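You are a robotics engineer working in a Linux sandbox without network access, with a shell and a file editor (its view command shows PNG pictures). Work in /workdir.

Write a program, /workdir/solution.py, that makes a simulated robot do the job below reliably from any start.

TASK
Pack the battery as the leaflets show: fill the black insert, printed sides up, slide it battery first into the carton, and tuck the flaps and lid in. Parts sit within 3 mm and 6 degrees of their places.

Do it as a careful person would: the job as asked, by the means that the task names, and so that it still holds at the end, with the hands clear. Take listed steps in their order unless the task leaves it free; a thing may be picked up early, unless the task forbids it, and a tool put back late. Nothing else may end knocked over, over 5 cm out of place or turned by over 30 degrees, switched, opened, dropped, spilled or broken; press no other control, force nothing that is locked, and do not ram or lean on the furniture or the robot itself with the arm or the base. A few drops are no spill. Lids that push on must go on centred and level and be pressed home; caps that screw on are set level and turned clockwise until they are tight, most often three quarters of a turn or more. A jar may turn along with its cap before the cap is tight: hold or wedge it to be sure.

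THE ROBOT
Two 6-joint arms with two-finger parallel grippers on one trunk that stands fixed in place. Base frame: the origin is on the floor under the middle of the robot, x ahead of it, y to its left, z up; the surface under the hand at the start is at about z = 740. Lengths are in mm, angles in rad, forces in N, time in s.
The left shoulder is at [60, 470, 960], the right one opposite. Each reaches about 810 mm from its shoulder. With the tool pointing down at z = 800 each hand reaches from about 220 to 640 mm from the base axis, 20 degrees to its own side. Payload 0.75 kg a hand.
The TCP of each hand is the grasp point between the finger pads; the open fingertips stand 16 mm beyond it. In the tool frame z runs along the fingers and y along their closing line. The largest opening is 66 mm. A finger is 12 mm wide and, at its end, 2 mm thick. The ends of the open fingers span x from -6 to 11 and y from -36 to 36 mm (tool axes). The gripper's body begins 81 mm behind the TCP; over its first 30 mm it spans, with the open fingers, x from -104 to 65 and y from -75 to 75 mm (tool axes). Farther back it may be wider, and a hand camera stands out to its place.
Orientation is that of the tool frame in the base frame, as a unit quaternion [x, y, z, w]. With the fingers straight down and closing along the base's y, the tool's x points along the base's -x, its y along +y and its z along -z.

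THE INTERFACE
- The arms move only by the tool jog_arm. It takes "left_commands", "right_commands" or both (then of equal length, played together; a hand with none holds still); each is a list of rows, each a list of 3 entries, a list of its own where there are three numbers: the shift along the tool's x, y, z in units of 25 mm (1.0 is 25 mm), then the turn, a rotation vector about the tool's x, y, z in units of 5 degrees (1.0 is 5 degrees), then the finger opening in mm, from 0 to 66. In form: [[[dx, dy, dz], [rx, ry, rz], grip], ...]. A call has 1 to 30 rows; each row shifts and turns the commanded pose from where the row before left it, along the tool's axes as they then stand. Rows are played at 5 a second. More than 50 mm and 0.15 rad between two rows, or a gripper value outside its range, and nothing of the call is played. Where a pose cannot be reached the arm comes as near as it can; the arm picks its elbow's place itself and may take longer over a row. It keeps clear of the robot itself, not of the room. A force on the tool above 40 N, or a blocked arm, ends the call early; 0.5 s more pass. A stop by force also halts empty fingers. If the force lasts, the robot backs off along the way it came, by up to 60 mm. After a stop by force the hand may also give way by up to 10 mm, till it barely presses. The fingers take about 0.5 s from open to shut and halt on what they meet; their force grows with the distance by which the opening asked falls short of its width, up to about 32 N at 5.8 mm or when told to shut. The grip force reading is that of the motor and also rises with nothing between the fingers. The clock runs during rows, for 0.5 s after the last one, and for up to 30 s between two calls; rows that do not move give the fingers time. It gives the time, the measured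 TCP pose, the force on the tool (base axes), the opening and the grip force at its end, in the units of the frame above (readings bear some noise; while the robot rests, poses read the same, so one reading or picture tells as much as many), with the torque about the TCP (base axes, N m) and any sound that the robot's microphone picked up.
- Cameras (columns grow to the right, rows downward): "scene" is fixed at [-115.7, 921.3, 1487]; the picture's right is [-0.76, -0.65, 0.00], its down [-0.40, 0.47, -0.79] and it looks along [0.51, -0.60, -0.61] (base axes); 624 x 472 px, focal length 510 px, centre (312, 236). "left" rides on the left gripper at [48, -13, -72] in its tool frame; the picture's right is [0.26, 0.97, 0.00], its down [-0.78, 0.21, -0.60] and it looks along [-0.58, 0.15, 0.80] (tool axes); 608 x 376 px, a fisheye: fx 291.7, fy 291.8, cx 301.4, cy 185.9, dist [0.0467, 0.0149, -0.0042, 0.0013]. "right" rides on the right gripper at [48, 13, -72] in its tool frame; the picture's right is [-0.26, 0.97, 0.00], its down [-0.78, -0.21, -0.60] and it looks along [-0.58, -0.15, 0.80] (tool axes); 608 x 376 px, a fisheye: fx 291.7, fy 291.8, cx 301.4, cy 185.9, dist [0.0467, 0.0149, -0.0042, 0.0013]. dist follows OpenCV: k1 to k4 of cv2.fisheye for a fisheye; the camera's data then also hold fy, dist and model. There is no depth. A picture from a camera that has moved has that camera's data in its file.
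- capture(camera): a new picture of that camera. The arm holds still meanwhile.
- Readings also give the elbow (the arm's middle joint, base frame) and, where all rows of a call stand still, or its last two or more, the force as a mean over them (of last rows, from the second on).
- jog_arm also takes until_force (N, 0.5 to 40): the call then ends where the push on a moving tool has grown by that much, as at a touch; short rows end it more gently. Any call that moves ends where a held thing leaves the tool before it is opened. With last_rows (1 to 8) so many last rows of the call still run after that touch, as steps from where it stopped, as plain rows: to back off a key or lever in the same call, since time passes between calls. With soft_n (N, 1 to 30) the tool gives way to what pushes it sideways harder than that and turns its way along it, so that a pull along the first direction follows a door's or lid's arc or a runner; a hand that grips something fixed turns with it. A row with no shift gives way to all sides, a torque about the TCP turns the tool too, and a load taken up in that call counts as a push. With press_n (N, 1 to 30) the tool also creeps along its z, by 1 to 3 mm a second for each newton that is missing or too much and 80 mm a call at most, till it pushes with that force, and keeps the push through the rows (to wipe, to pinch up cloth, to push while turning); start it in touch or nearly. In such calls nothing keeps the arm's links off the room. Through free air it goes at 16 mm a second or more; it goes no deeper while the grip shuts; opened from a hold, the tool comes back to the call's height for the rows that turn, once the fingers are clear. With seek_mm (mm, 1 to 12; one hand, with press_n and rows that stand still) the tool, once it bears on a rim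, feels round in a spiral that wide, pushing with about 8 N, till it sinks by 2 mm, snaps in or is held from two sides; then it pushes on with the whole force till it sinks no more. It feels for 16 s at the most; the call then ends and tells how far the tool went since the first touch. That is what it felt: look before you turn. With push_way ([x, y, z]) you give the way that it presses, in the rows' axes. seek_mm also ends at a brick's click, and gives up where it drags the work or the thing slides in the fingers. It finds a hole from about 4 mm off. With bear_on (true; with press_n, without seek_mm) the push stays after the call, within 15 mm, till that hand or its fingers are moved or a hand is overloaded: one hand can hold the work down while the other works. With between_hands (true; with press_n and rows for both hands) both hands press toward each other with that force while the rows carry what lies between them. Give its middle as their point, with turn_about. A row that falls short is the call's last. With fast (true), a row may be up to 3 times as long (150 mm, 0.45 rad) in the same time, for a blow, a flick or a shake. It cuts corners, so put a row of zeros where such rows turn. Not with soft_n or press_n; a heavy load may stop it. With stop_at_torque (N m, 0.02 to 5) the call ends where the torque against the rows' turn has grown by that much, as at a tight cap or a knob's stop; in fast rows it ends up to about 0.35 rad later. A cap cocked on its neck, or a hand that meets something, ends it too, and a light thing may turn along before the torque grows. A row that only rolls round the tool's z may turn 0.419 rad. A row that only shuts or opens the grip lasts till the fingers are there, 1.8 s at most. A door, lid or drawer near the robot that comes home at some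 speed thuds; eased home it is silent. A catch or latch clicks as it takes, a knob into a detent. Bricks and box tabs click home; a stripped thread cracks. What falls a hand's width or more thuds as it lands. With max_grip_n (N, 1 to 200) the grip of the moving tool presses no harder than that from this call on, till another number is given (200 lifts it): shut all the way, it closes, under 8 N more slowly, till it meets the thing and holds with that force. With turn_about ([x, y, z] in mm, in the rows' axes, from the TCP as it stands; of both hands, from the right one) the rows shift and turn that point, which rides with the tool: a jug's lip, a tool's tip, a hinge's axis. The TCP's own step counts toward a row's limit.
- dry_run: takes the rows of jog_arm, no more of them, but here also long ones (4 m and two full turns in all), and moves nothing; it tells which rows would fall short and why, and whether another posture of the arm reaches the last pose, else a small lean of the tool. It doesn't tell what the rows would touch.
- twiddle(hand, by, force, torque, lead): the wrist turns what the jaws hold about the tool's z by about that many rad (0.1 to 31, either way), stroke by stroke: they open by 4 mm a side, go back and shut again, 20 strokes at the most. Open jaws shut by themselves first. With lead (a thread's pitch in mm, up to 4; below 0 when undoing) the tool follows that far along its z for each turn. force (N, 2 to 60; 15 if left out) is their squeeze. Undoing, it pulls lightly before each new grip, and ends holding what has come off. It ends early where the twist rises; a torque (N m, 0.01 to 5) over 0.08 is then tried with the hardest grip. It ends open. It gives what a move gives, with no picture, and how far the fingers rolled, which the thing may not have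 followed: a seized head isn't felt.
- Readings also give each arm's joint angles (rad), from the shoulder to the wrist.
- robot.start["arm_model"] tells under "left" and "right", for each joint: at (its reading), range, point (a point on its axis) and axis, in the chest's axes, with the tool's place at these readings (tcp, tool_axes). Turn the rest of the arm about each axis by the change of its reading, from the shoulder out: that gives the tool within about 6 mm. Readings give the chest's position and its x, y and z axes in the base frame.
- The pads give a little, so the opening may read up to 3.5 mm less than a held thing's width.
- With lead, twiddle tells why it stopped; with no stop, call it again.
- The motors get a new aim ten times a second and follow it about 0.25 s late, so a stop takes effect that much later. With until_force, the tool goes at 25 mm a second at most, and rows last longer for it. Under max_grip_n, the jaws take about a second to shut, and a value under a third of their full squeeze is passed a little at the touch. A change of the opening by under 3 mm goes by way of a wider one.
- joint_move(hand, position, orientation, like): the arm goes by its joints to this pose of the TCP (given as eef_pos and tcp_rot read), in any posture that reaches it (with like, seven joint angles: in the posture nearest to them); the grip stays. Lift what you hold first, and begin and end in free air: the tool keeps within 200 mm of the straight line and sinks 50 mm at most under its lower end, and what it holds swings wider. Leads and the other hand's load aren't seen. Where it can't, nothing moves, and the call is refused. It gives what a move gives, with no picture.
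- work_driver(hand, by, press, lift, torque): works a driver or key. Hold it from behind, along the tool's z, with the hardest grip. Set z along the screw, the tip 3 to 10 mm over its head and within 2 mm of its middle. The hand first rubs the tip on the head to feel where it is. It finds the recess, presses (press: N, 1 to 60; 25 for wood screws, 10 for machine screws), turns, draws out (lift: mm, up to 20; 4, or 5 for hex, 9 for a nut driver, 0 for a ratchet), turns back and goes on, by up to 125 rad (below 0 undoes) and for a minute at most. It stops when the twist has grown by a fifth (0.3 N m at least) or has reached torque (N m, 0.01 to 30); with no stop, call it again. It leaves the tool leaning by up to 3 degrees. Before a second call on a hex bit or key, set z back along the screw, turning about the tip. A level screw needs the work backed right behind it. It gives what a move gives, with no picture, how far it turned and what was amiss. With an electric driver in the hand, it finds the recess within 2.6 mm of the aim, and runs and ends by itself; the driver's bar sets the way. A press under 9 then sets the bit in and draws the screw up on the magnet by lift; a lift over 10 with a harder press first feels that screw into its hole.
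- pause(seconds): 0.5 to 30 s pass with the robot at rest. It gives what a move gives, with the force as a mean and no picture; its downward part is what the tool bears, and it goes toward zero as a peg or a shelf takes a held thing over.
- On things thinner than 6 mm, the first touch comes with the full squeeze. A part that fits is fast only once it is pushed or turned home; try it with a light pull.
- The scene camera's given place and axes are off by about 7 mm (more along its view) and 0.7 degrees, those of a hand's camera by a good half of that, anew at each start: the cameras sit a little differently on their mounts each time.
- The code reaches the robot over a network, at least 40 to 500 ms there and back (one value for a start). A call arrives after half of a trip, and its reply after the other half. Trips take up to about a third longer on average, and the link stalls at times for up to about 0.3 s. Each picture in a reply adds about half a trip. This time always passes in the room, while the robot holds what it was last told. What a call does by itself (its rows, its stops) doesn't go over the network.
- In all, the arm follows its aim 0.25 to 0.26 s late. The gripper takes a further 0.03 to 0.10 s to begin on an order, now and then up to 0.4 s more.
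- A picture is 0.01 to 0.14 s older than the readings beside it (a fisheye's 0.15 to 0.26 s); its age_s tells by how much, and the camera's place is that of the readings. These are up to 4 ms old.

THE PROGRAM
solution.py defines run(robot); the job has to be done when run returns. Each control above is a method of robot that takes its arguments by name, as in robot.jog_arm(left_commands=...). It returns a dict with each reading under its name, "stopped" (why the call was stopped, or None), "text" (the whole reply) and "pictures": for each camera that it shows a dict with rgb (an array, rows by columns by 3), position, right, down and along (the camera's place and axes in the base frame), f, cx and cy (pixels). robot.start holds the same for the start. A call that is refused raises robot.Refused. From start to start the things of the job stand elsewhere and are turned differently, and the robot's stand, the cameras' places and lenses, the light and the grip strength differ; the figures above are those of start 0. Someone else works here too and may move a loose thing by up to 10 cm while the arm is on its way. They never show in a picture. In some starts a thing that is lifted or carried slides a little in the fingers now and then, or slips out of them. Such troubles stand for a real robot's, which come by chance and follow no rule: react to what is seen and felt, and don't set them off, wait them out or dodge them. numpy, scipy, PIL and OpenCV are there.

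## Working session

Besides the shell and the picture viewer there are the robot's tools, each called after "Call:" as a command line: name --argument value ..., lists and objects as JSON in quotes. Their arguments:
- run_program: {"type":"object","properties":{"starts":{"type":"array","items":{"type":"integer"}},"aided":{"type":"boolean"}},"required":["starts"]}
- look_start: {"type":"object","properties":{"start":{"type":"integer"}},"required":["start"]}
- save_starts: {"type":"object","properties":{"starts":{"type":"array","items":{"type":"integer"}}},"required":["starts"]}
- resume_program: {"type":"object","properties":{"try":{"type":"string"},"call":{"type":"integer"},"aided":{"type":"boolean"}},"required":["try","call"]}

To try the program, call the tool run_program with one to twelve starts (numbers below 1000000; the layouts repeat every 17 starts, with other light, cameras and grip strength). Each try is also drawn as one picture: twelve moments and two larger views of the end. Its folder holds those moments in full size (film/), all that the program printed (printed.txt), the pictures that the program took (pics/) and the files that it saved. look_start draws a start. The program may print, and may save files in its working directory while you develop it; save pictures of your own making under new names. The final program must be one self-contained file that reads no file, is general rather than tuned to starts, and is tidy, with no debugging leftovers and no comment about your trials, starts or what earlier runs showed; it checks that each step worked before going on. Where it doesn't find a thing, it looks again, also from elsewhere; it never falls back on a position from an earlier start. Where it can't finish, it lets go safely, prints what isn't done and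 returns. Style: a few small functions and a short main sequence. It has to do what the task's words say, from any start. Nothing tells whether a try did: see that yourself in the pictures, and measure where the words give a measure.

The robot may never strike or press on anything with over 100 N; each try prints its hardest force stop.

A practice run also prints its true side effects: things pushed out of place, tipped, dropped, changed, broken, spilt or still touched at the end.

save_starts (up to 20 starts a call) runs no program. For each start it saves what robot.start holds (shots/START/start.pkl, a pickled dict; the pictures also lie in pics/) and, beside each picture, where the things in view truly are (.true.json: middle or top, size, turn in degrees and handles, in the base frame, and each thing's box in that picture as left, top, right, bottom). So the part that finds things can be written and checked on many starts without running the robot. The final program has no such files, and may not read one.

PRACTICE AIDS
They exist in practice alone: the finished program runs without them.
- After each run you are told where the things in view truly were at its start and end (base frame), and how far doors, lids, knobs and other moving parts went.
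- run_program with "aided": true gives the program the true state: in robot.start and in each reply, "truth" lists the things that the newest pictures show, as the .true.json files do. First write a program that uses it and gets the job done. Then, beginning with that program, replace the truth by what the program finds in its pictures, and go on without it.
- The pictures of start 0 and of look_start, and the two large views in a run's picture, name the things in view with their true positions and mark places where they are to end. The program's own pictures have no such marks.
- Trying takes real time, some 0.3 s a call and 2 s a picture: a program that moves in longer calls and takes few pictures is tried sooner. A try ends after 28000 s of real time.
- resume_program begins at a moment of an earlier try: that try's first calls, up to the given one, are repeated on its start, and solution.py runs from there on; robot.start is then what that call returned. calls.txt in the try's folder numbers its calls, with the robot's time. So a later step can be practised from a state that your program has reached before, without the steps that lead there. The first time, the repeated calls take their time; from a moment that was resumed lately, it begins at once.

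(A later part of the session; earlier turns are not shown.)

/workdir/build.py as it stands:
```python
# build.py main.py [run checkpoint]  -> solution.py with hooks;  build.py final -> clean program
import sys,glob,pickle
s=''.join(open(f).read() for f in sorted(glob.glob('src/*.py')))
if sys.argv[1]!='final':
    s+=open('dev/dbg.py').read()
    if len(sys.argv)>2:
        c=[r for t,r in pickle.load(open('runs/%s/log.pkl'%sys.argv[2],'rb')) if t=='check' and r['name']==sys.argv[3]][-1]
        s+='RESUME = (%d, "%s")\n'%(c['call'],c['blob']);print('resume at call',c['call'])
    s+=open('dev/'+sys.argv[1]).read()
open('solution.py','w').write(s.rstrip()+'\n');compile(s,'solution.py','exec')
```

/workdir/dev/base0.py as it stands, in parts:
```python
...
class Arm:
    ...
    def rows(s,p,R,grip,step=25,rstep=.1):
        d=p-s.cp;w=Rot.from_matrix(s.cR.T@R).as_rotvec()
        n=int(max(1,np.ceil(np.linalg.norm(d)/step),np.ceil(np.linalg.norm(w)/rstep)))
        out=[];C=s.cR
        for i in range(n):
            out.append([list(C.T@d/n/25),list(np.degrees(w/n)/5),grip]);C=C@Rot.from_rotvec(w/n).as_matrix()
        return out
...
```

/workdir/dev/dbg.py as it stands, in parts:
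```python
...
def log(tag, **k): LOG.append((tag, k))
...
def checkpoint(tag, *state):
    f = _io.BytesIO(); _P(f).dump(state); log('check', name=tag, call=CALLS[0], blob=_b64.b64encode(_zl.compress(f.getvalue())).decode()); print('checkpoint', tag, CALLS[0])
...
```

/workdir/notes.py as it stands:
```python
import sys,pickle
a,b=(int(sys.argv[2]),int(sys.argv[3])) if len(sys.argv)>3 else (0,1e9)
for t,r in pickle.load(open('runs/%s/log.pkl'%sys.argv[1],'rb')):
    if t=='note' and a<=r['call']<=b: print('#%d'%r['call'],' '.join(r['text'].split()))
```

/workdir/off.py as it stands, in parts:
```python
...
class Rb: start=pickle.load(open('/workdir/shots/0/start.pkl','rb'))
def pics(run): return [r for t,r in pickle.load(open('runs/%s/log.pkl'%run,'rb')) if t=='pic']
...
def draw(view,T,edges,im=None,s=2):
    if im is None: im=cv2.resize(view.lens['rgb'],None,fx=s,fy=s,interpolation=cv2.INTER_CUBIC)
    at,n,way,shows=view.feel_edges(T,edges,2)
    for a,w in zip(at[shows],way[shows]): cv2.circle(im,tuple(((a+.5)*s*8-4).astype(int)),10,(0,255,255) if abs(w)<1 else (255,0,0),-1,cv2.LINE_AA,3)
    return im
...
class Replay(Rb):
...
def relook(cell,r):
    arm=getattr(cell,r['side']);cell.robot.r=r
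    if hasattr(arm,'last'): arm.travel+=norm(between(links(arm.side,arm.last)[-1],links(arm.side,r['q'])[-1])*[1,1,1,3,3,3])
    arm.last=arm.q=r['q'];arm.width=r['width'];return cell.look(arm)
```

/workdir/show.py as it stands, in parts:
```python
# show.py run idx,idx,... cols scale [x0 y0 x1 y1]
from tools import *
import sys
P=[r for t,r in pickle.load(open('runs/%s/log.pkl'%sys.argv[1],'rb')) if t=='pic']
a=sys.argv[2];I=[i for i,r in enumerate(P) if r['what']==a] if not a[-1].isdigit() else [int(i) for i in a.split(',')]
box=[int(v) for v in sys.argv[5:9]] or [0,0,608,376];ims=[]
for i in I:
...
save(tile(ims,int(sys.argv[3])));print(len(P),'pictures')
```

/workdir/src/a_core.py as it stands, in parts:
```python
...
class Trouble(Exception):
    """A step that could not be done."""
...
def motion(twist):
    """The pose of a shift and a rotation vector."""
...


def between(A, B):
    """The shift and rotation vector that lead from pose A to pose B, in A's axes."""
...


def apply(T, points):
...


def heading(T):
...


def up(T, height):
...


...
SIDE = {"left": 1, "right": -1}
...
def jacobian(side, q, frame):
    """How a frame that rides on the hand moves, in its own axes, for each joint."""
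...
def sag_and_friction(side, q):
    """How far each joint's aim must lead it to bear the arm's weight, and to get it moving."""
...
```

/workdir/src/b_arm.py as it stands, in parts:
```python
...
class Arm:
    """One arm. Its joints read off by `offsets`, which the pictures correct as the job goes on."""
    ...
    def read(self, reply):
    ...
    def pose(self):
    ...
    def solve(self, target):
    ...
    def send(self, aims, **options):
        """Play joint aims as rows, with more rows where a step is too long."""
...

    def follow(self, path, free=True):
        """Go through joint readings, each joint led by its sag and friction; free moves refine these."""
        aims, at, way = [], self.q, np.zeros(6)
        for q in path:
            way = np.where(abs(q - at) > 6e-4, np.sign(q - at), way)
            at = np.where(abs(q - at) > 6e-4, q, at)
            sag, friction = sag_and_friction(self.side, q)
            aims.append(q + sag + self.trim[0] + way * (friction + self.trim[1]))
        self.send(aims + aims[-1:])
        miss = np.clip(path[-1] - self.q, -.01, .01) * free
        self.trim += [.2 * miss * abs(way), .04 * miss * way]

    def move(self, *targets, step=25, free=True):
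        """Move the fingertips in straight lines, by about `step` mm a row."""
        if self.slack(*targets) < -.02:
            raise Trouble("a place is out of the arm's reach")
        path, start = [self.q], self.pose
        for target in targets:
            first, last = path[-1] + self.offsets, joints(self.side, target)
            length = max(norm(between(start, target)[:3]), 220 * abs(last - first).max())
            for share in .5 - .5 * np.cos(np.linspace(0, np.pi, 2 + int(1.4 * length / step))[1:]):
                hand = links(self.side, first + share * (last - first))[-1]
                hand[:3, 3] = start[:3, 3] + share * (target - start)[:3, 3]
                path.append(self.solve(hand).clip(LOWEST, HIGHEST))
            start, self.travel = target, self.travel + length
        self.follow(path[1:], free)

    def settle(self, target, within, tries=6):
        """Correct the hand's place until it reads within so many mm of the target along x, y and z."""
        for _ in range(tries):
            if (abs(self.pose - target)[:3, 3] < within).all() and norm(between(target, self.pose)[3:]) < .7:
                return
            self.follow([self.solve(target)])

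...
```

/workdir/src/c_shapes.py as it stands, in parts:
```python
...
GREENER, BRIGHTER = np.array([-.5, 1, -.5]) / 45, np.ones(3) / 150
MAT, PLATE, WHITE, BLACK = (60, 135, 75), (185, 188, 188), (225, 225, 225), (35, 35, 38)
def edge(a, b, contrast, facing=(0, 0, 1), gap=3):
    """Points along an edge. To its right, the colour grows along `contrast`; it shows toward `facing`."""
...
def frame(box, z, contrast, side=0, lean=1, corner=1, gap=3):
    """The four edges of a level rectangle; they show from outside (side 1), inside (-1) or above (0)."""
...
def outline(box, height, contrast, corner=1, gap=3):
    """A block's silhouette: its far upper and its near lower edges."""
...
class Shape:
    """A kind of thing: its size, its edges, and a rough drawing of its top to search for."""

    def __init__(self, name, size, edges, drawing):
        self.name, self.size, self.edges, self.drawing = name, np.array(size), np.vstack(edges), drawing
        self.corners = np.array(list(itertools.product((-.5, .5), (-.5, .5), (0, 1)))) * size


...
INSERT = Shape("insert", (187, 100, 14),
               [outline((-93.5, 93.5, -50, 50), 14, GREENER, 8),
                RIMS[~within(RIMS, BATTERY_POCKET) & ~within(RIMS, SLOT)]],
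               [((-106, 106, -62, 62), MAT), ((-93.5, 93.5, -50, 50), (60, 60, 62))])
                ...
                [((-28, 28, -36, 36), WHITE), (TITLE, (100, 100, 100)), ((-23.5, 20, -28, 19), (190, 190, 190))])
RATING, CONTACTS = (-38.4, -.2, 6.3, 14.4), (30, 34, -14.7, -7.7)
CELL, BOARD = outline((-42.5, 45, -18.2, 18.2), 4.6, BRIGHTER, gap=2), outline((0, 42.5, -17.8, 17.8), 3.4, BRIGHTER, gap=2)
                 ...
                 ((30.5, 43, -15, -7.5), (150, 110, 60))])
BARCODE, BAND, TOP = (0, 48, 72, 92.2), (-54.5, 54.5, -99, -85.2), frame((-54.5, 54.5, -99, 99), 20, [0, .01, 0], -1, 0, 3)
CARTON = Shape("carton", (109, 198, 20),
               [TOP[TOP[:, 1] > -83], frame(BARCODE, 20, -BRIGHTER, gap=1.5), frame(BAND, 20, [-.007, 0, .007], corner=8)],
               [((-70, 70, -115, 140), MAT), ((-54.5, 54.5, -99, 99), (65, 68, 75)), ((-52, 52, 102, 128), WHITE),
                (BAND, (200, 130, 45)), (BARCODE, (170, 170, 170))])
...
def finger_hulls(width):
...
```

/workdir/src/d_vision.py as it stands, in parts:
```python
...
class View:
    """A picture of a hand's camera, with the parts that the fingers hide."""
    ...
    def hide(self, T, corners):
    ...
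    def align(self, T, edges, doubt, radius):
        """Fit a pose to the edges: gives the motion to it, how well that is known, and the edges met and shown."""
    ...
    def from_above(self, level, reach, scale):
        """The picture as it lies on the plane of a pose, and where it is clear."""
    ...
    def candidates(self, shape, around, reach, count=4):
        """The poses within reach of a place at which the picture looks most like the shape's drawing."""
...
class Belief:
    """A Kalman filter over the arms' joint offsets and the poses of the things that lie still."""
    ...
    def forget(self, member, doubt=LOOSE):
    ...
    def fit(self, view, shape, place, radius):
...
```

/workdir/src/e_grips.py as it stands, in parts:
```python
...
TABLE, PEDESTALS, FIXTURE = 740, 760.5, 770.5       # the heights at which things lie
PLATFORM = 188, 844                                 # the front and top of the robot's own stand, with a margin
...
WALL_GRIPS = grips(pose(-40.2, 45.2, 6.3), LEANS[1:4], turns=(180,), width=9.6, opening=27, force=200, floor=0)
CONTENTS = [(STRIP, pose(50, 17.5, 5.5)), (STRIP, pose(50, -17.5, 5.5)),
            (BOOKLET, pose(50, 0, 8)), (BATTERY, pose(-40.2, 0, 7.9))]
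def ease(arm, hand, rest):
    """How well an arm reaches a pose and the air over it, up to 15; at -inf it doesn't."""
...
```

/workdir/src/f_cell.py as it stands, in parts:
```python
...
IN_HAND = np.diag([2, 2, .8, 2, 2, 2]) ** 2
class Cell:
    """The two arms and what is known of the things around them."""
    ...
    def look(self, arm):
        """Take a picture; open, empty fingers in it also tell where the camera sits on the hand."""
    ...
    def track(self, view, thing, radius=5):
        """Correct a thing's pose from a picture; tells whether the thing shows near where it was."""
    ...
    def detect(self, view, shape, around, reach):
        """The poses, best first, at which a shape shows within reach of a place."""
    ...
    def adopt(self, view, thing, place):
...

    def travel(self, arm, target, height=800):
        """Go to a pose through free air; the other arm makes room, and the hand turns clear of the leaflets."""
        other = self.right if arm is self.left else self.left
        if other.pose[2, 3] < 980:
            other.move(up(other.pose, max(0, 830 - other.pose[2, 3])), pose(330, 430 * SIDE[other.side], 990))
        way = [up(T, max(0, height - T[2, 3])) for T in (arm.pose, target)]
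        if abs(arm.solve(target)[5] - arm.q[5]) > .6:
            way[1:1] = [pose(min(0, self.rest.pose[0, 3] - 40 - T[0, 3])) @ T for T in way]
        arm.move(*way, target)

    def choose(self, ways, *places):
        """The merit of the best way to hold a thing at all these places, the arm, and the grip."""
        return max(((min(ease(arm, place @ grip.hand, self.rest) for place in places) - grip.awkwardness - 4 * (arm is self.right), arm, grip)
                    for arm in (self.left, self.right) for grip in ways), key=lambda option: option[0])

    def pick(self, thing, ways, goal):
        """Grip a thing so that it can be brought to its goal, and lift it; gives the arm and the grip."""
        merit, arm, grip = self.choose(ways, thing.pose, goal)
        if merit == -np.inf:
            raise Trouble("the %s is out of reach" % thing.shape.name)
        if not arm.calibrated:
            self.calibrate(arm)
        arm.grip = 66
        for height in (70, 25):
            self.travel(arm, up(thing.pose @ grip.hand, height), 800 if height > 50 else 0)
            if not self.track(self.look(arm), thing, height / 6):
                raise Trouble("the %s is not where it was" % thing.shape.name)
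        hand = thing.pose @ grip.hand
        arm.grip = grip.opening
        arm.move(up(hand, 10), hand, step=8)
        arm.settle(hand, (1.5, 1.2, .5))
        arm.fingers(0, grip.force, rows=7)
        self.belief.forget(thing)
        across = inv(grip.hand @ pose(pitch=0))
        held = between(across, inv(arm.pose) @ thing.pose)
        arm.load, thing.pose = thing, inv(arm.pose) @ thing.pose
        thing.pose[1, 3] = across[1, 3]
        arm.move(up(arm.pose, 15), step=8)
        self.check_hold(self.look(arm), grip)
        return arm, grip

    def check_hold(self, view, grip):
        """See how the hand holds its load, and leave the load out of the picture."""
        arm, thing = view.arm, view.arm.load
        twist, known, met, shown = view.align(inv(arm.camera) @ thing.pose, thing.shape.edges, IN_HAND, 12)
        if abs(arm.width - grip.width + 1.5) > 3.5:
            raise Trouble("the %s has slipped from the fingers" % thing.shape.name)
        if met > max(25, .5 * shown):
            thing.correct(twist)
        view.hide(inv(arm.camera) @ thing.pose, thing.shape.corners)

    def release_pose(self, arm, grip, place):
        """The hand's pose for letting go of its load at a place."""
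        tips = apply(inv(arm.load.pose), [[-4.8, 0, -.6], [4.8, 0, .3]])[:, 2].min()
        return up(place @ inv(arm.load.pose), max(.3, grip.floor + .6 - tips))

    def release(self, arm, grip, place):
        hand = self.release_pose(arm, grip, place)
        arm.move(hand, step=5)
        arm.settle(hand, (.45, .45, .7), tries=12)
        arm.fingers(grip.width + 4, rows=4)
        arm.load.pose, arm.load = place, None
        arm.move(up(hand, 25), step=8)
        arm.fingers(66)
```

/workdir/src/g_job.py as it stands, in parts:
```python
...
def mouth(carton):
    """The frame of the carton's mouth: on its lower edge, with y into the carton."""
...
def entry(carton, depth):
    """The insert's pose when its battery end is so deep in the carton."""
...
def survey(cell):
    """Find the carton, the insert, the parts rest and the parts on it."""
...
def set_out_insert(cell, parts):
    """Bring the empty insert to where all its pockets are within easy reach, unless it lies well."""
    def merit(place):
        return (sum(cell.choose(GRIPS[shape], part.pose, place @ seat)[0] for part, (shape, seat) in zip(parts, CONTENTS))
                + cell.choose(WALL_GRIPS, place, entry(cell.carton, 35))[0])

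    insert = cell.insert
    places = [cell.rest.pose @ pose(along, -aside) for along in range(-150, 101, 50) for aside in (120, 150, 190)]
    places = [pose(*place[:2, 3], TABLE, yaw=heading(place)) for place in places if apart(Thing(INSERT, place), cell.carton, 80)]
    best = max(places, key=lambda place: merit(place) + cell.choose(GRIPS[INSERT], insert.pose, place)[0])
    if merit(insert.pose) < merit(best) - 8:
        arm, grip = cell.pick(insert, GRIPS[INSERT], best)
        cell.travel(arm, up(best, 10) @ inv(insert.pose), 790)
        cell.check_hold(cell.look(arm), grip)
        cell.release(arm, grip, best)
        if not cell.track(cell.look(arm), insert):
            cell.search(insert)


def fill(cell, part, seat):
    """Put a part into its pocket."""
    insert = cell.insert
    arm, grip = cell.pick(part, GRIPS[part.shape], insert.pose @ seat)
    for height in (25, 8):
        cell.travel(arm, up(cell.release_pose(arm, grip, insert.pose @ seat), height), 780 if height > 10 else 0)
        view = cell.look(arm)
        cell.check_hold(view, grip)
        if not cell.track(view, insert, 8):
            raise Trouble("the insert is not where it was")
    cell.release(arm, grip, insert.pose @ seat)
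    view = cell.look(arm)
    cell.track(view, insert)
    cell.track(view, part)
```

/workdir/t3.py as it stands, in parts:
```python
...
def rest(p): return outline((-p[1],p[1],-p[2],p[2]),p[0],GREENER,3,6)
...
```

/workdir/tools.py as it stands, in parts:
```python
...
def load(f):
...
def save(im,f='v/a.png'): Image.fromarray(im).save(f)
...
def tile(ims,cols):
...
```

View /workdir/v/a.png

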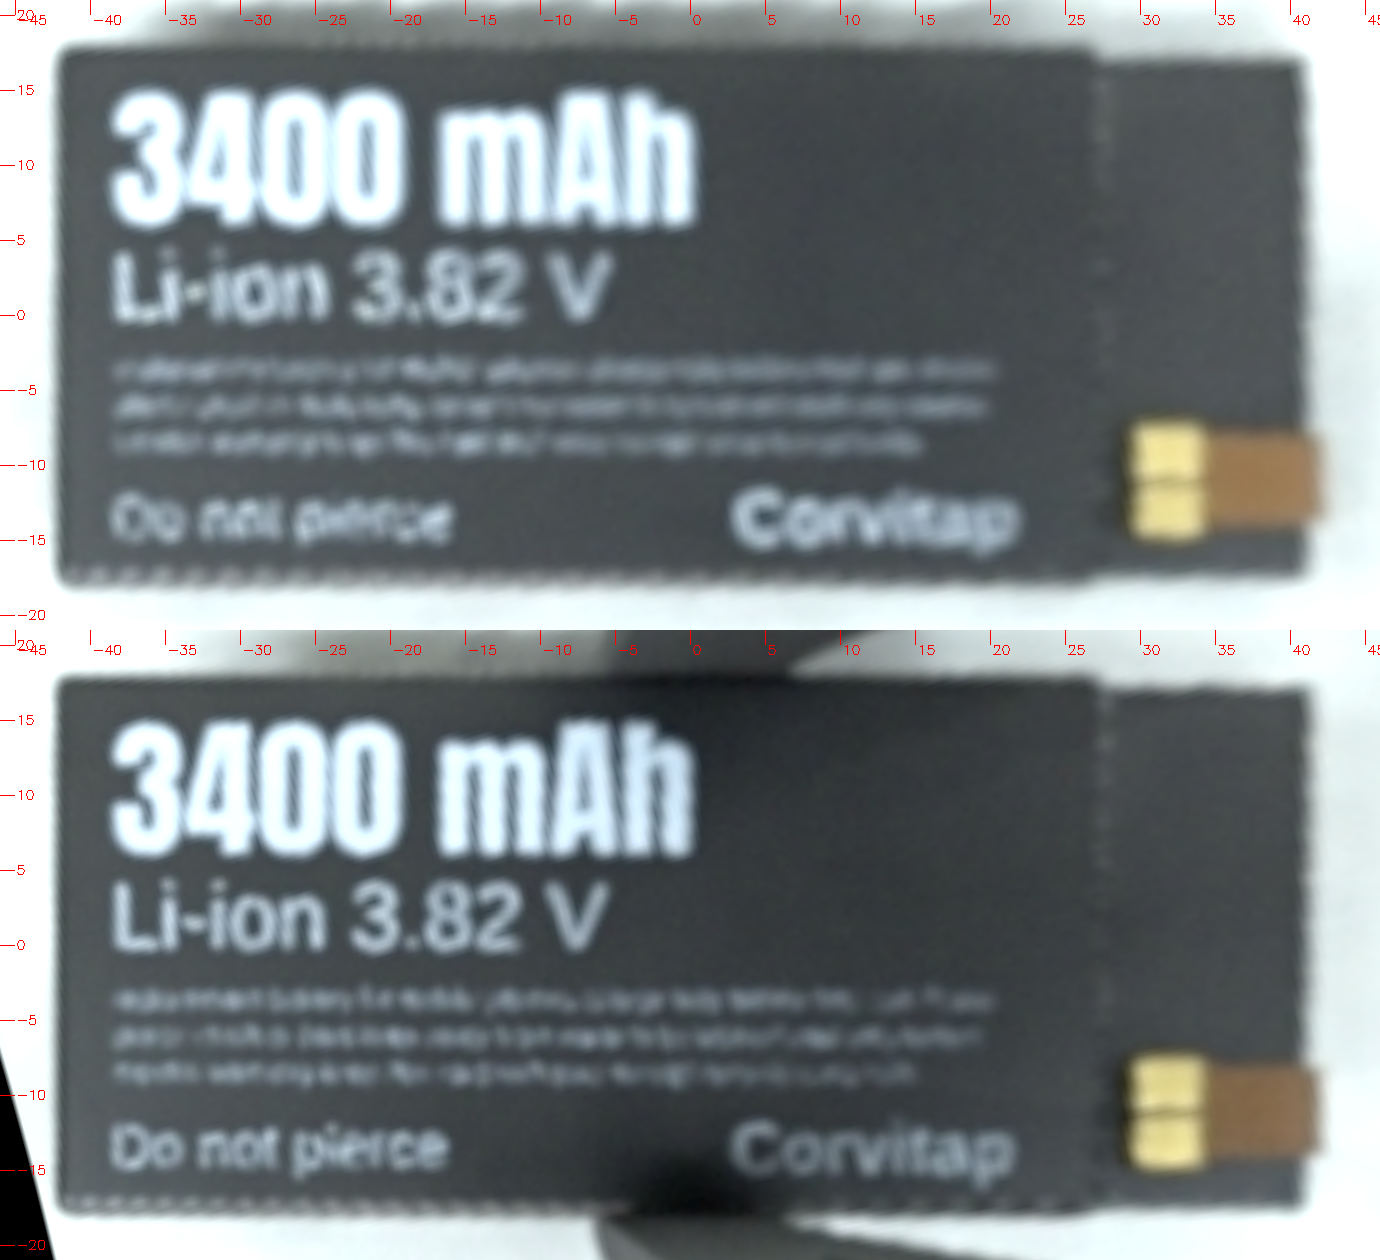

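```bash
cd /workdir; python3 - <<'E'
s=open('src/c_shapes.py').read()
old=s[s.index("RATING, CONTACTS ="):s.index("BARCODE, BAND, TOP")]
new='''RATING, YELLOWER = (-38.4, -.2, 6.3, 14.4), np.array([1, 0, -1]) / 50
CELL, BOARD = outline((-42.5, 45, -18.2, 18.2), 4.6, BRIGHTER, gap=2), outline((0, 42.5, -17.8, 17.8), 3.4, BRIGHTER, gap=2)
PRINT = [frame((-38.3, -19.4, 6.3, 14.5), 4.6, -BRIGHTER, gap=1), frame((-16.5, -.1, 6.3, 13.8), 4.6, -BRIGHTER, gap=1),
         edge((-38, -15, 4.6), (-17, -15, 4.6), -2 * BRIGHTER, gap=1.5), edge((4, -15.2, 4.6), (19, -15.2, 4.6), -2 * BRIGHTER, gap=1.5),
         frame((30, 34, -14.7, -7.7), 4.3, -BRIGHTER / 2 - YELLOWER / 2, corner=.5, gap=.5)]
BATTERY = Shape("battery", (86, 37, 4.6), [CELL[CELL[:, 0] < 27], BOARD[BOARD[:, 0] > 29]] + [edges[::2] for edges in PRINT],
                [((-49, 49, -24, 24), PLATE), ((-43, 43, -18.5, 18.5), BLACK), (RATING, (110, 130, 150)),
                 ((30.5, 43, -15, -7.5), (150, 110, 60))], marks=PRINT)
'''
s=s.replace(old,new)
s=s.replace('''    """A kind of thing: its size, its edges, and a rough drawing of its top to search for."""

    def __init__(self, name, size, edges, drawing):
        self.name, self.size, self.edges, self.drawing = name, np.array(size), np.vstack(edges), drawing
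''','''    """A kind of thing: its size, its edges, a rough drawing to search for, and the edges that show on the insert."""

    def __init__(self, name, size, edges, drawing, marks=None):
        self.name, self.size, self.drawing = name, np.array(size), drawing
        self.edges, self.marks = np.vstack(edges), np.vstack(marks or edges)
''')
open('src/c_shapes.py','w').write(s)
E
cat > t12.py <<'E'
from off import *
L=pickle.load(open('runs/014_start5/log.pkl','rb'));ims=[]
T99=[f['T'] for t,f in L if t=='fit' and f['call']==99][0]
rng=np.random.default_rng(0)
for n in (91,99,101,103,113):
    r=[r for t,r in L if t=='pic' and r['call']==n][0];F=[f for t,f in L if t=='fit' and f['call']==n]
    T=F[0]['T'] if n==91 else T99 if n<110 else F[0]['T']@CONTENTS[3][1]
    arm=Arm(Rb,'left');arm.camera=r['camera'];v=View(arm,r['picture'])
    for h in finger_hulls(r['width']): v.hide(inv(arm.camera),h)
    tw,k,met,sh=v.align(T,BATTERY.marks,IN_HAND,12);print(n,tw,met,sh,'sd',np.sqrt(np.diag(inv(k+inv(IN_HAND)))))
    T0=T@motion(tw);ims.append(draw(v,T0,BATTERY.marks,s=3)[:900,400:1100])
    for P in (pose(2),pose(-3),pose(5),pose(-7),pose(pitch=5),pose(pitch=-10),pose(2,0,2,pitch=4)):
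        tw,k,met,sh=v.align(T0@P,BATTERY.marks,np.diag([4,1,1.5,2,5,2])**2,20);print('     ',between(T0,T0@P@motion(tw)),met)
save(tile(ims[1:],2))
E
python3 t12.py
```

```text
91 [ 0.11  0.11 -0.27 -0.36 -0.36 -0.03] 117 142 sd [0.12 0.15 0.35 1.65 0.92 0.17]
      [ 0.02  0.01 -0.14 -0.12 -0.2  -0.04] 118
      [ 0.02  0.01 -0.13 -0.15 -0.2  -0.04] 118
      [ 0.02  0.02 -0.14 -0.1  -0.22 -0.04] 118
      [ 0.01  0.01 -0.12 -0.17 -0.19 -0.04] 118
      [ 0.01 -0.02 -0.06 -0.42  0.12 -0.  ] 118
      [ 0.04  0.08 -0.26  0.42 -0.78 -0.1 ] 117
      [-0.04 -0.06  0.17 -0.44  0.45  0.06] 118
99 [ 0.    0.11 -0.18 -0.11 -0.61 -0.15] 113 142 sd [0.1  0.14 0.26 1.52 0.8  0.16]
      [ 0.01  0.04 -0.09  0.15 -0.26 -0.05] 114
      [ 0.01  0.03 -0.09  0.13 -0.25 -0.05] 114
      [ 3.89  0.11 -2.84  0.3   6.14  0.06] 84
      [-9.66 -0.06 -1.   -0.48  1.92 -0.34] 52
      [ 0.   -0.   -0.02 -0.13  0.   -0.01] 112
      [ 0.03  0.1  -0.2   0.68 -0.75 -0.1 ] 114
      [-0.01 -0.03  0.08 -0.15  0.19  0.02] 110
101 [-0.01  0.07 -0.11 -0.46 -0.55 -0.15] 111 142 sd [0.1  0.14 0.27 1.53 0.82 0.18]
      [ 0.01  0.   -0.07 -0.13 -0.11 -0.05] 112
      [ 0.01  0.   -0.07 -0.16 -0.12 -0.05] 113
      [ 3.93  0.25 -3.08  0.5   6.11  0.18] 89
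      [-2.44 -0.12  1.11 -0.92 -5.99 -0.53] 71
      [ 0.   -0.03 -0.03 -0.45  0.15 -0.01] 112
      [ 0.02  0.06 -0.16  0.41 -0.61 -0.1 ] 114
      [-0.02 -0.06  0.13 -0.47  0.38  0.05] 110
103 [-0.01  0.06 -0.08 -0.48 -0.43 -0.13] 110 142 sd [0.1  0.14 0.27 1.54 0.83 0.18]
      [ 0.01 -0.   -0.07 -0.2  -0.07 -0.04] 113
      [ 0.   -0.01 -0.05 -0.22 -0.05 -0.04] 112
      [ 3.92  0.26 -3.08  0.46  6.16  0.23] 87
      [-4.03  0.12  2.7  -0.61 -8.16 -0.08] 61
      [-0.   -0.04  0.01 -0.51  0.23  0.  ] 109
      [ 0.02  0.06 -0.16  0.4  -0.66 -0.14] 114
      [-0.03 -0.08  0.16 -0.58  0.48  0.06] 109
113 [ 0.14 -0.02  0.42 -0.45 -0.79  1.13] 120 142 sd [0.1  0.15 0.32 1.7  1.01 0.19]
      [-0.01 -0.02  0.07 -0.13 -0.   -0.  ] 119
      [-0.02 -0.02  0.07 -0.16  0.   -0.  ] 120
      [-0.02 -0.02  0.09 -0.12  0.05  0.01] 119
      [-0.02 -0.02  0.09 -0.18  0.03 -0.  ] 118
      [-0.02 -0.06  0.14 -0.41  0.44  0.06] 119
      [-0.01  0.06 -0.03  0.4  -0.8  -0.1 ] 120
      [-0.05 -0.09  0.34 -0.37  0.73  0.12] 117
```

```bash
cd /workdir; python3 - <<'E'
s=open('src/b_arm.py').read()
old=s[s.index("    def follow(self"):s.index("    def move(self")]
new='''    def follow(self, path, free=True):
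        """Go through joint readings, each joint led by its sag and friction, and end at ease."""
        aims, at, way = [], self.q, np.zeros(6)
        for q in path:
            way = np.where(abs(q - at) > 6e-4, np.sign(q - at), way)
            at = np.where(abs(q - at) > 6e-4, q, at)
            sag, friction = sag_and_friction(self.side, q)
            aims.append(q + sag + self.trim[0] + way * (friction + self.trim[1]))
        self.send(aims + 2 * aims[-1:] + [q + sag + self.trim[0]])
        miss = np.clip(path[-1] - self.q, -.01, .01) * free
        self.trim += [.2 * miss * abs(way), .04 * miss * way]

'''
s=s.replace(old,new)
old=s[s.index("    def settle(self"):]
new='''    def settle(self, target, within=.3):
        """Bring the fingertips to a place: to its height with the whole arm, the rest of the way with the wrist."""
        for _ in range(8):
            if (abs(target - self.pose)[:3, 3] < [2, 2, .6]).all() and norm(between(target, self.pose)[3:]) < .8:
                break
            self.follow([self.solve(target)])
        for _ in range(5):
            miss = (target - self.pose)[:2, 3]
            if abs(miss).max() < within or norm(miss) > 4:
                break
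            sway = (self.pose[:3, :3] @ jacobian(self.side, self.q, self.pose)[:3])[:2, 3:5]
            self.send([self.aim + np.r_[0, 0, 0, np.linalg.solve(sway, miss), 0]])

    def fingers(self, opening, force=200, rows=3):
        self.grip = float(np.clip(opening, 0, 66))
        self.send([self.aim] * rows, max_grip_n=force)


'''
s=s.replace(old,new)
open('src/b_arm.py','w').write(s)

s=open('src/f_cell.py').read()
old=s[s.index("    def travel(self"):s.index("    def choose(self")]
new='''    def travel(self, arm, target, height=800):
        """Go to a pose through free air; the other arm makes room, and the hand turns where nothing is near."""
        other = self.right if arm is self.left else self.left
        if other.pose[2, 3] < 980:
            other.move(up(other.pose, max(0, 830 - other.pose[2, 3])), pose(330, 430 * SIDE[other.side], 990))
        start, turns = arm.pose, abs(arm.solve(target)[5] - arm.q[5]) > .6
        if arm.load:
            start[0, 3] += max(0, PLATFORM[0] + 4 - apply(start @ arm.load.pose, arm.load.shape.corners)[:, 0].min())
        way = [up(T, max(0, (810 if turns else height) - T[2, 3])) for T in (start, target)]
        if turns:
            way[1:1] = [pose(np.clip(T[0, 3], 325, max(325, self.rest.pose[0, 3] - 45)) - T[0, 3]) @ T for T in way]
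        arm.move(start, *way, target)

'''
s=s.replace(old,new)
old=s[s.index("        hand = thing.pose @ grip.hand\n"):]
new='''        hand = thing.pose @ grip.hand
        arm.grip = grip.opening
        arm.move(up(hand, 10), hand, step=8)
        arm.settle(hand, .8)
        arm.fingers(grip.width - 6, grip.force, rows=6)
        self.belief.forget(thing)
        arm.load, thing.pose = thing, inv(arm.pose) @ thing.pose
        thing.pose[1, 3] = inv(grip.hand)[1, 3]
        arm.move(up(arm.pose, 14), step=8)
        self.check_hold(self.look(arm), grip)
        return arm, grip

    def check_hold(self, view, grip):
        """See how the hand holds its load, and leave the load out of the picture."""
        arm, thing = view.arm, view.arm.load
        if abs(arm.width - grip.width + 1.5) > 3.5:
            raise Trouble("the %s has slipped from the fingers" % thing.shape.name)
        for slide in (0, 5, -5, 10, -10):
            twist, _, met, shown = view.align(inv(arm.camera) @ pose(slide) @ thing.pose, thing.shape.marks, IN_HAND, 14)
            if met > max(25, .68 * shown):
                thing.pose = pose(slide) @ thing.pose @ motion(twist)
                break
        else:
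            raise Trouble("the %s has turned in the fingers" % thing.shape.name)
        view.hide(inv(arm.camera) @ thing.pose, thing.shape.corners)

    def release_pose(self, arm, grip, place):
        """The hand's pose for letting go of its load at a place."""
        tips = apply(inv(arm.load.pose), [[-4.8, 0, -.6], [4.8, 0, .3]])[:, 2].min()
        return up(place @ inv(arm.load.pose), max(.3, grip.floor + .7 - tips))

    def release(self, arm, grip, place):
        arm.fingers(grip.width + 4)
        arm.load.pose, arm.load = place, None
        arm.move(up(arm.pose, 25), step=8)
        arm.fingers(66)


'''
s=s.replace(old,new)
open('src/f_cell.py','w').write(s)

s=open('src/g_job.py').read()
s=s.replace('''    if merit(insert.pose) < merit(best) - 8:''','''    if merit(insert.pose) < merit(best) - 8 or abs(heading(insert.pose) + 90) > 30:''')
s=s.replace('''        cell.release(arm, grip, best)
''','''        arm.move(cell.release_pose(arm, grip, best), step=5)
        cell.release(arm, grip, best)
''')
old=s[s.index("    cell.release(arm, grip, insert.pose @ seat)"):]
new='''    hand = cell.release_pose(arm, grip, insert.pose @ seat)
    if part.shape is BATTERY:
        arm.settle(up(hand, 8))
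    arm.move(hand, step=5)
    arm.settle(hand)
    cell.release(arm, grip, insert.pose @ seat)
    view = cell.look(arm)
    cell.track(view, insert)
    return view.align(inv(view.pose) @ insert.pose @ seat, part.shape.marks, IN_HAND, 12)


def sight_carton(cell, *hands):
    """Look at the carton's mouth from these hand poses; gives the mouth's frame."""
    for hand in hands:
        cell.travel(cell.left, mouth(cell.carton) @ hand, 815)
        if not cell.track(cell.look(cell.left), cell.carton, 8):
            raise Trouble("the carton is not where it was")
    return mouth(cell.carton)


def start_insert(cell):
    """Carry the full insert by the wall of its finger slot and leave its battery end in the carton."""
    insert, carton = cell.insert, cell.carton
    sight_carton(cell, pose(0, 20, 100, pitch=25, yaw=-90), pose(20, 0, 50, pitch=10, yaw=-90))
    arm, grip = cell.pick(insert, WALL_GRIPS, entry(carton, 35))
    for depth in (-45, -8):
        cell.travel(arm, up(entry(carton, depth), 1) @ inv(insert.pose), 785 if depth < -40 else 0)
        cell.check_hold(cell.look(arm), grip)
    arm.settle(entry(carton, -8) @ inv(insert.pose), .6)
    arm.move(entry(carton, 36) @ inv(insert.pose), step=5, free=False)
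    cell.check_hold(cell.look(arm), grip)
    leaning = mouth(carton) @ pose(roll=4) @ pose(0, 36 - 93.5, 1.5, yaw=-90)
    arm.move(leaning @ inv(insert.pose), step=5, free=False)
    cell.release(arm, grip, leaning)


def fingertip(x, y, z, pitch):
    """The pose of the shut hand, its camera toward the carton, with the leading corner of its tip at a point."""
    return pose(x, y, z, pitch=pitch, yaw=-90) @ pose(4.8)


def push_home(cell):
    """Push the insert the rest of the way with the shut fingertips."""
    arm, at = cell.left, mouth(cell.carton)
    cell.look(arm)
    arm.grip = 0
    cell.travel(arm, at @ fingertip(0, -168, -10, 10), 810)
    cell.look(arm)
    arm.move(at @ fingertip(0, -100, -2, 12), at @ fingertip(0, -50, 7, 25), step=8, free=False)
    cell.look(arm)
    arm.move(at @ fingertip(0, 4, 8.5, 35), step=5, free=False)
    cell.look(arm)
    arm.move(at @ fingertip(0, -15, 9, 35), at @ fingertip(0, -20, 40, 25))
    cell.look(arm)


'''
s=s.replace(old,new)
open('src/g_job.py','w').write(s)
E
cat > dev/y1.py <<'E'
@guarded
def run(robot):
    cell = Cell(robot)
    parts = survey(cell); checkpoint('survey', cell, parts)
    set_out_insert(cell, parts); checkpoint('staged', cell, parts)
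    for i, (part, (_, seat)) in enumerate(zip(parts, CONTENTS)):
        TAG[0] = part.shape.name[:4]
        r = fill(cell, part, seat); print(part.shape.name, r[0], r[2:]); checkpoint('part%d' % i, cell, parts)
    TAG[0] = 'start'; start_insert(cell); checkpoint('started', cell, parts)
    TAG[0] = 'push'; push_home(cell); checkpoint('home', cell, parts)
E
python3 build.py y1.py
```

```text
(no output)
```

Call:
run_program --starts '[0]' --aided true

```text
start 0: the program crashed; ended at 50 s after 22 calls; force stops 0; side effects: none; picture: runs/018_start0/film.png
truly, at the start (base frame, mm): pocket insert middle [276.0, 124.0, 747.0], turned 93.0 degrees; replacement battery middle [417.0, 294.0, 762.0], turned -81.0 degrees; warranty booklet middle [446.0, 107.0, 761.0], turned -81.0 degrees; adhesive strip pack middle [403.0, 191.0, 761.0], turned -81.0 degrees; adhesive strip pack middle [462.0, 200.0, 761.0], turned -81.0 degrees; open battery carton middle [370.0, 490.0, 780.0], turned 180.0 degrees; dust flap middle [425.0, 382.0, 781.0], turned to 105.0 degrees (shut 0.0, open 150.0); tuck tongue middle [369.0, 366.0, 768.0], turned to 80.0 degrees (shut -20.0, open 90.0); carton lid middle [369.0, 381.0, 769.0], turned to 100.0 degrees (shut 0.0, open 175.0); parts rest middle [431.0, 205.0, 750.0], turned -81.0 degrees; leaflet middle [670.0, 57.0, 873.0], turned -90.0 degrees; white cell nest middle [525.0, -288.0, 746.0], turned -90.0 degrees
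truly, at the end (base frame, mm): pocket insert middle [276.0, 124.0, 747.0], turned 93.0 degrees; replacement battery middle [417.0, 294.0, 762.0], turned -81.0 degrees; warranty booklet middle [446.0, 107.0, 761.0], turned -81.0 degrees; adhesive strip pack middle [403.0, 191.0, 761.0], turned -81.0 degrees; adhesive strip pack middle [462.0, 200.0, 761.0], turned -81.0 degrees; open battery carton middle [370.0, 490.0, 780.0], turned 180.0 degrees; dust flap middle [425.0, 382.0, 781.0], turned to 105.0 degrees (shut 0.0, open 150.0); carton lid middle [369.0, 381.0, 769.0], turned to 100.0 degrees (shut 0.0, open 175.0); tuck tongue middle [369.0, 366.0, 768.0], turned to 80.0 degrees (shut -20.0, open 90.0); dust flap middle [313.0, 383.0, 781.0], turned to 105.0 degrees (shut 0.0, open 150.0); leaflet middle [723.0, 527.0, 873.0], turned -95.0 degrees; yellow cell nest middle [525.0, -458.0, 746.0], turned -90.0 degrees; blue cell nest middle [525.0, -373.0, 746.0], turned -90.0 degrees; white cell nest middle [525.0, -288.0, 746.0], turned -90.0 degrees; parts rest middle [431.0, 205.0, 750.0], turned -81.0 degrees; long sample battery middle [675.0, -453.0, 762.0], turned 0.0 degrees
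truly, parts that move: dust flap turns from 0 (shut) to 150 (open) degrees: 105 at the start, 105 to 105 on the way, 105 at the end; tuck tongue turns from -20 (shut) to 90 (open) degrees: 80 at the start, 80 to 80 on the way, 80 at the end; carton lid turns from 0 (shut) to 175 (open) degrees: 100 at the start, 100 to 100 on the way, 100 at the end; dust flap turns from 0 (shut) to 150 (open) degrees: 105 at the start, 105 to 105 on the way, 105 at the end; dust flap turns from 0 (shut) to 150 (open) degrees: 105 at the start, 105 to 105 on the way, 105 at the end
Traceback (most recent call last):
  File "solution.py", line 849, in run
    try: f(Spy(robot))
         ~^^^^^^^^^^^^
  File "solution.py", line 899, in run
    parts = survey(cell); checkpoint('survey', cell, parts)
  File "solution.py", line 699, in survey
    cell.search(cell.insert)
    ~~~~~~~~~~~^^^^^^^^^^^^^
  File "solution.py", line 605, in search
    raise Trouble("the %s was not found" % thing.shape.name)
<run_path>.Trouble: the insert was not found
```

```bash
cd /workdir; python3 notes.py 018_start0 | cut -c1-150; python3 show.py 018_start0 0,1,2,3,4,5 3 .85
```

```text
#4 track l carton True 280/304 [ 0.01 -0. 2.36 0.59 -2.63 0. ]
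#4 track l carton True 280/304 [ 0.16 -0.1 0.25 -0.04 -0.16 -0. ]
#12 track l carton True 103/110 [ 4.08 -4.39 -0.5 -0.04 -0.19 -0.04]
#16 track l carton True 96/96 [-0.68 1.2 0.31 -0.05 -0.03 -0.12]
#18 track l carton True 122/124 [ 0.6 0.53 -0.27 0.04 -0.06 -0.25]
#20 track l carton True 246/304 [-0.81 0.16 0.28 -0.04 -0.03 0.01]
#22 track l carton True 201/203 [ 1.46 0.11 -0.17 0.04 -0.15 0.2 ]
10 pictures
```

View /workdir/v/a.png

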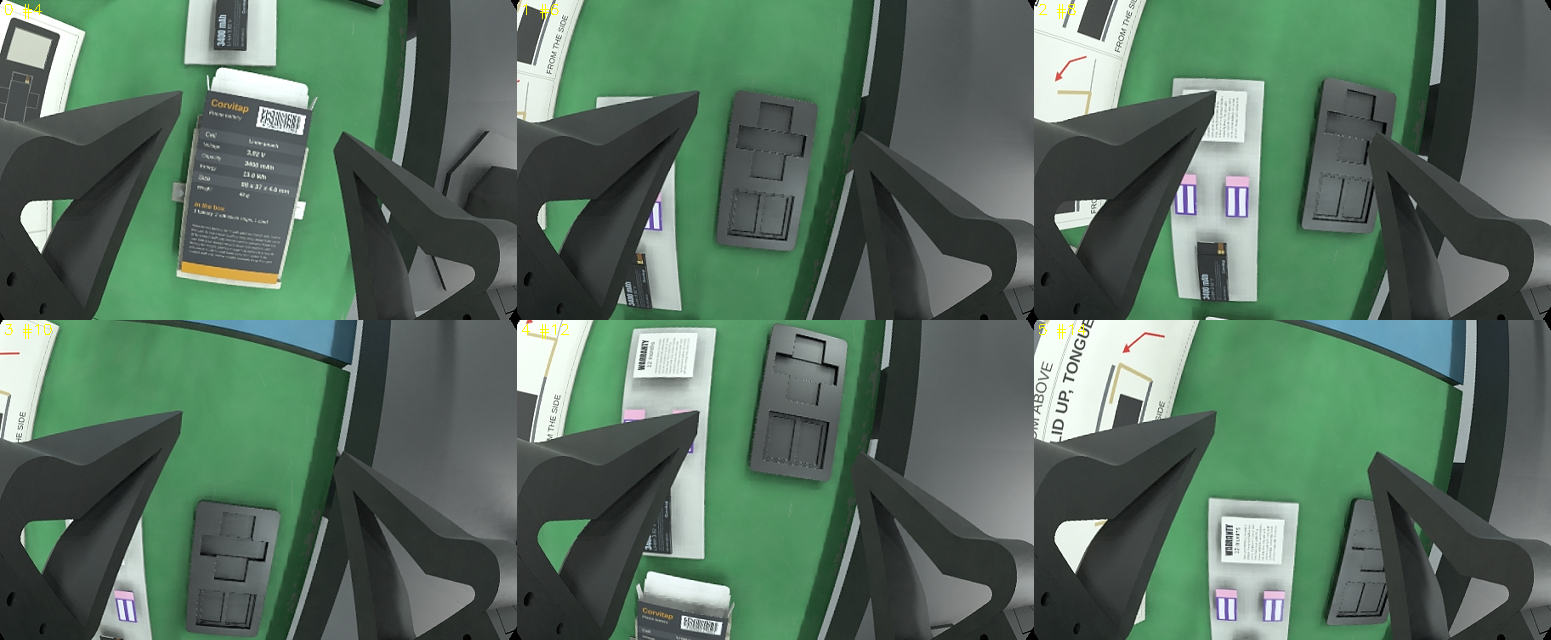

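```bash
cd /workdir; cat >> off.py <<'E'
Replay.joint_move=lambda s,**k: Rb.start
E
cat > t13.py <<'E'
from off import *
P=pics('018_start0');c=Cell(Replay())
v=relook(c,P[0]);print(c.adopt(v,c.carton,c.detect(v,CARTON,pose(390,430,FIXTURE),250)[0]))
for i in (1,2,3,4):
    v=relook(c,P[i]);x,y=c.left.pose[:2,3]
    for place in v.candidates(INSERT,pose(x,y,TABLE),242):
        tw,_,met,sh=c.belief.fit(v,INSERT,place,187/14);print(i,place[:2,3],heading(place).round(),tw,met,sh,len(INSERT.edges))
E
python3 t13.py
```

```text
True
1 [281.46 126.33] 90.0 [ 0.53  5.93 -0.12  0.05 -0.01  3.98] 166 220 528
1 [281.46 126.33] -90.0 [-0.93 -3.    0.89 -0.21 -0.29  3.51] 121 220 528
```

```bash
cd /workdir; cat > t13.py <<'E'
from off import *
P=pics('018_start0');c=Cell(Replay())
v=relook(c,P[0]);print(c.adopt(v,c.carton,c.detect(v,CARTON,pose(390,430,FIXTURE),250)[0]),np.degrees(c.left.offsets));ims=[]
_l=likeness;S=[]
def likeness(image,clear,*a):
    r=_l(image,clear,*a);S.append(r.max());S.im=None if 0 else None;return r
class LL(list): pass
S=LL()
for i in (1,2,3,4):
    v=relook(c,P[i]);x,y=c.left.pose[:2,3];S.clear()
    C=v.candidates(INSERT,pose(x,y,TABLE),242);print(i,max(S),np.argmax(S)*5)
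    im,cl=v.from_above(pose(x,y,754),250,1.5);ims.append((im*(.5+.5*cl[...,None])).astype(np.uint8))
    if i==1:
        tw,_,met,sh=c.belief.fit(v,INSERT,C[0],187/14);ims.append(draw(v,inv(v.pose)@C[0]@motion(tw),INSERT.edges)[150:550,400:800]);print(v.rgb[150,265],v.rgb[150,220],v.rgb[150,370],v.rgb[150,385])
save(tile(ims,3))
E
python3 t13.py
```

```text
True [-0.21 -0.79  1.19 -0.   -1.83  2.7 ]Traceback (most recent call last):
  File "/workdir/t13.py", line 11, in <module>
    C=v.candidates(INSERT,pose(x,y,TABLE),242);print(i,max(S),np.argmax(S)*5)
                                                       ~~~^^^
ValueError: max() iterable argument is empty
```

```bash
cd /workdir; sed -i 's/^S=LL()/S=LL();import off;off.likeness=likeness/' t13.py; python3 t13.py
```

```text
True [-0.21 -0.79  1.19 -0.   -1.83  2.7 ]
1 0.550421687785127 90
[26.93 30.88 30.26] [ 56.66 117.7   72.07] [39.28 84.28 51.09] [21.83 51.9  29.55]
2 0.4391489354527692 90
3 0.472109519768227 100
4 0.47832734070244465 90
```

View /workdir/v/a.png

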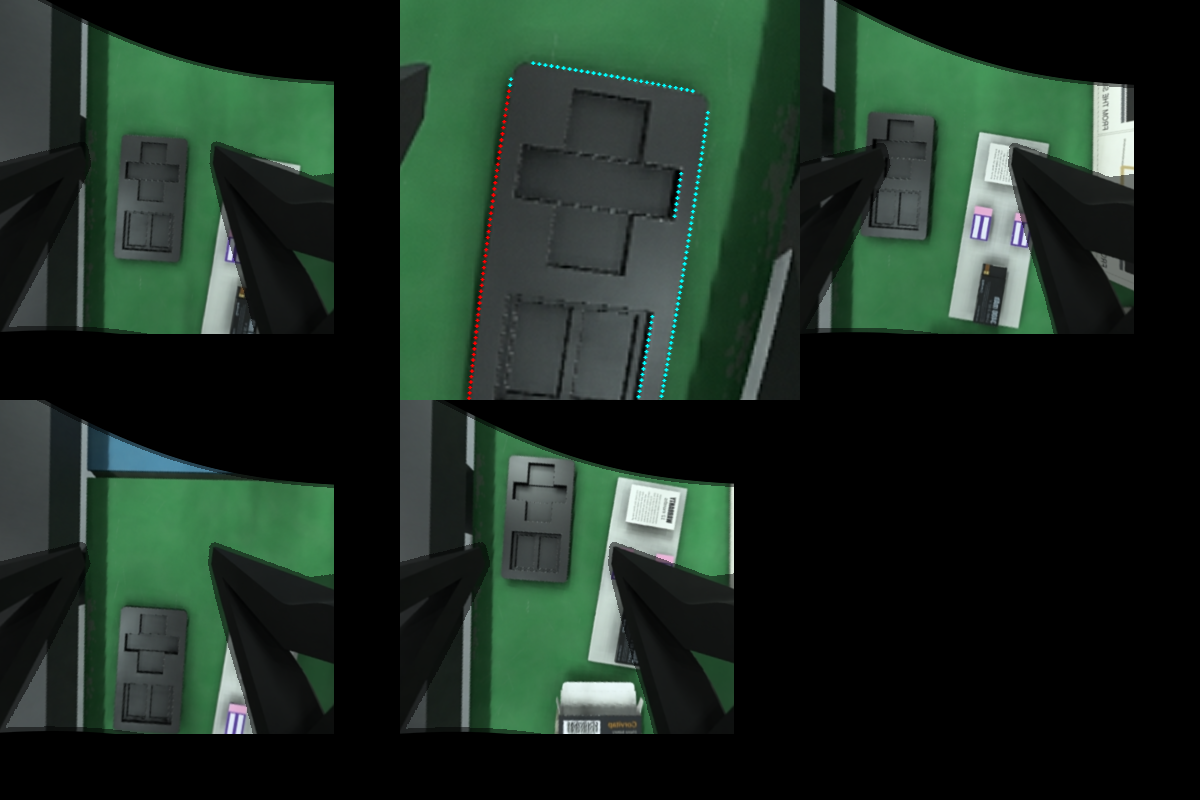

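```bash
cd /workdir; cat > t13.py <<'E'
from off import *
P=pics('018_start0');c=Cell(Replay())
v=relook(c,P[0]);print(c.adopt(v,c.carton,c.detect(v,CARTON,pose(390,430,FIXTURE),250)[0]),np.degrees(c.left.offsets),c.carton.pose[:3,3])
for i in (1,2,3,4):
    v=relook(c,P[i]);place=pose(278,126,740,yaw=93)
    sl=jacobian('left',c.left.q+c.left.offsets,place)@c.belief.rows(c.left);print(np.sqrt(np.diag(sl@c.belief.doubt@sl.T)))
    for D in (np.diag([15,15,5,2,2,8])**2,sl@c.belief.doubt@sl.T+Belief.LOOSE):
        tw,k,met,sh=v.align(inv(v.pose)@place,INSERT.edges,D,15);print(i,tw,met,sh)
E
python3 t13.py
```

```text
True [-0.21 -0.79  1.19 -0.   -1.83  2.7 ] [368.26 489.09 770.53]
[4.89 5.07 1.56 0.48 0.48 1.33]
1 [ 0.97  2.43 -0.18  0.05 -0.11  0.96] 166 220
1 [ 0.99  2.43 -0.14  0.02 -0.04  0.97] 166 220
[5.63 4.9  2.19 0.45 0.44 1.35]
2 [-0.76 -0.81  1.97  1.51  3.1   1.13] 144 179
2 [-1.43 -1.14  0.99  0.06  0.15  0.92] 147 190
[5.2  7.08 2.06 0.57 0.61 1.27]
3 [-1.36  2.41  4.03  0.35  1.62  1.43] 225 236
3 [-0.74  2.8   2.51  0.37  0.82  1.14] 214 235
[4.48 5.07 2.09 0.48 0.38 1.4 ]
4 [ 2.1  -0.23  4.68  1.15 -2.89 -0.36] 213 263
4 [ 0.6   2.09 -0.91 -0.01 -0.21  0.84] 205 264
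```

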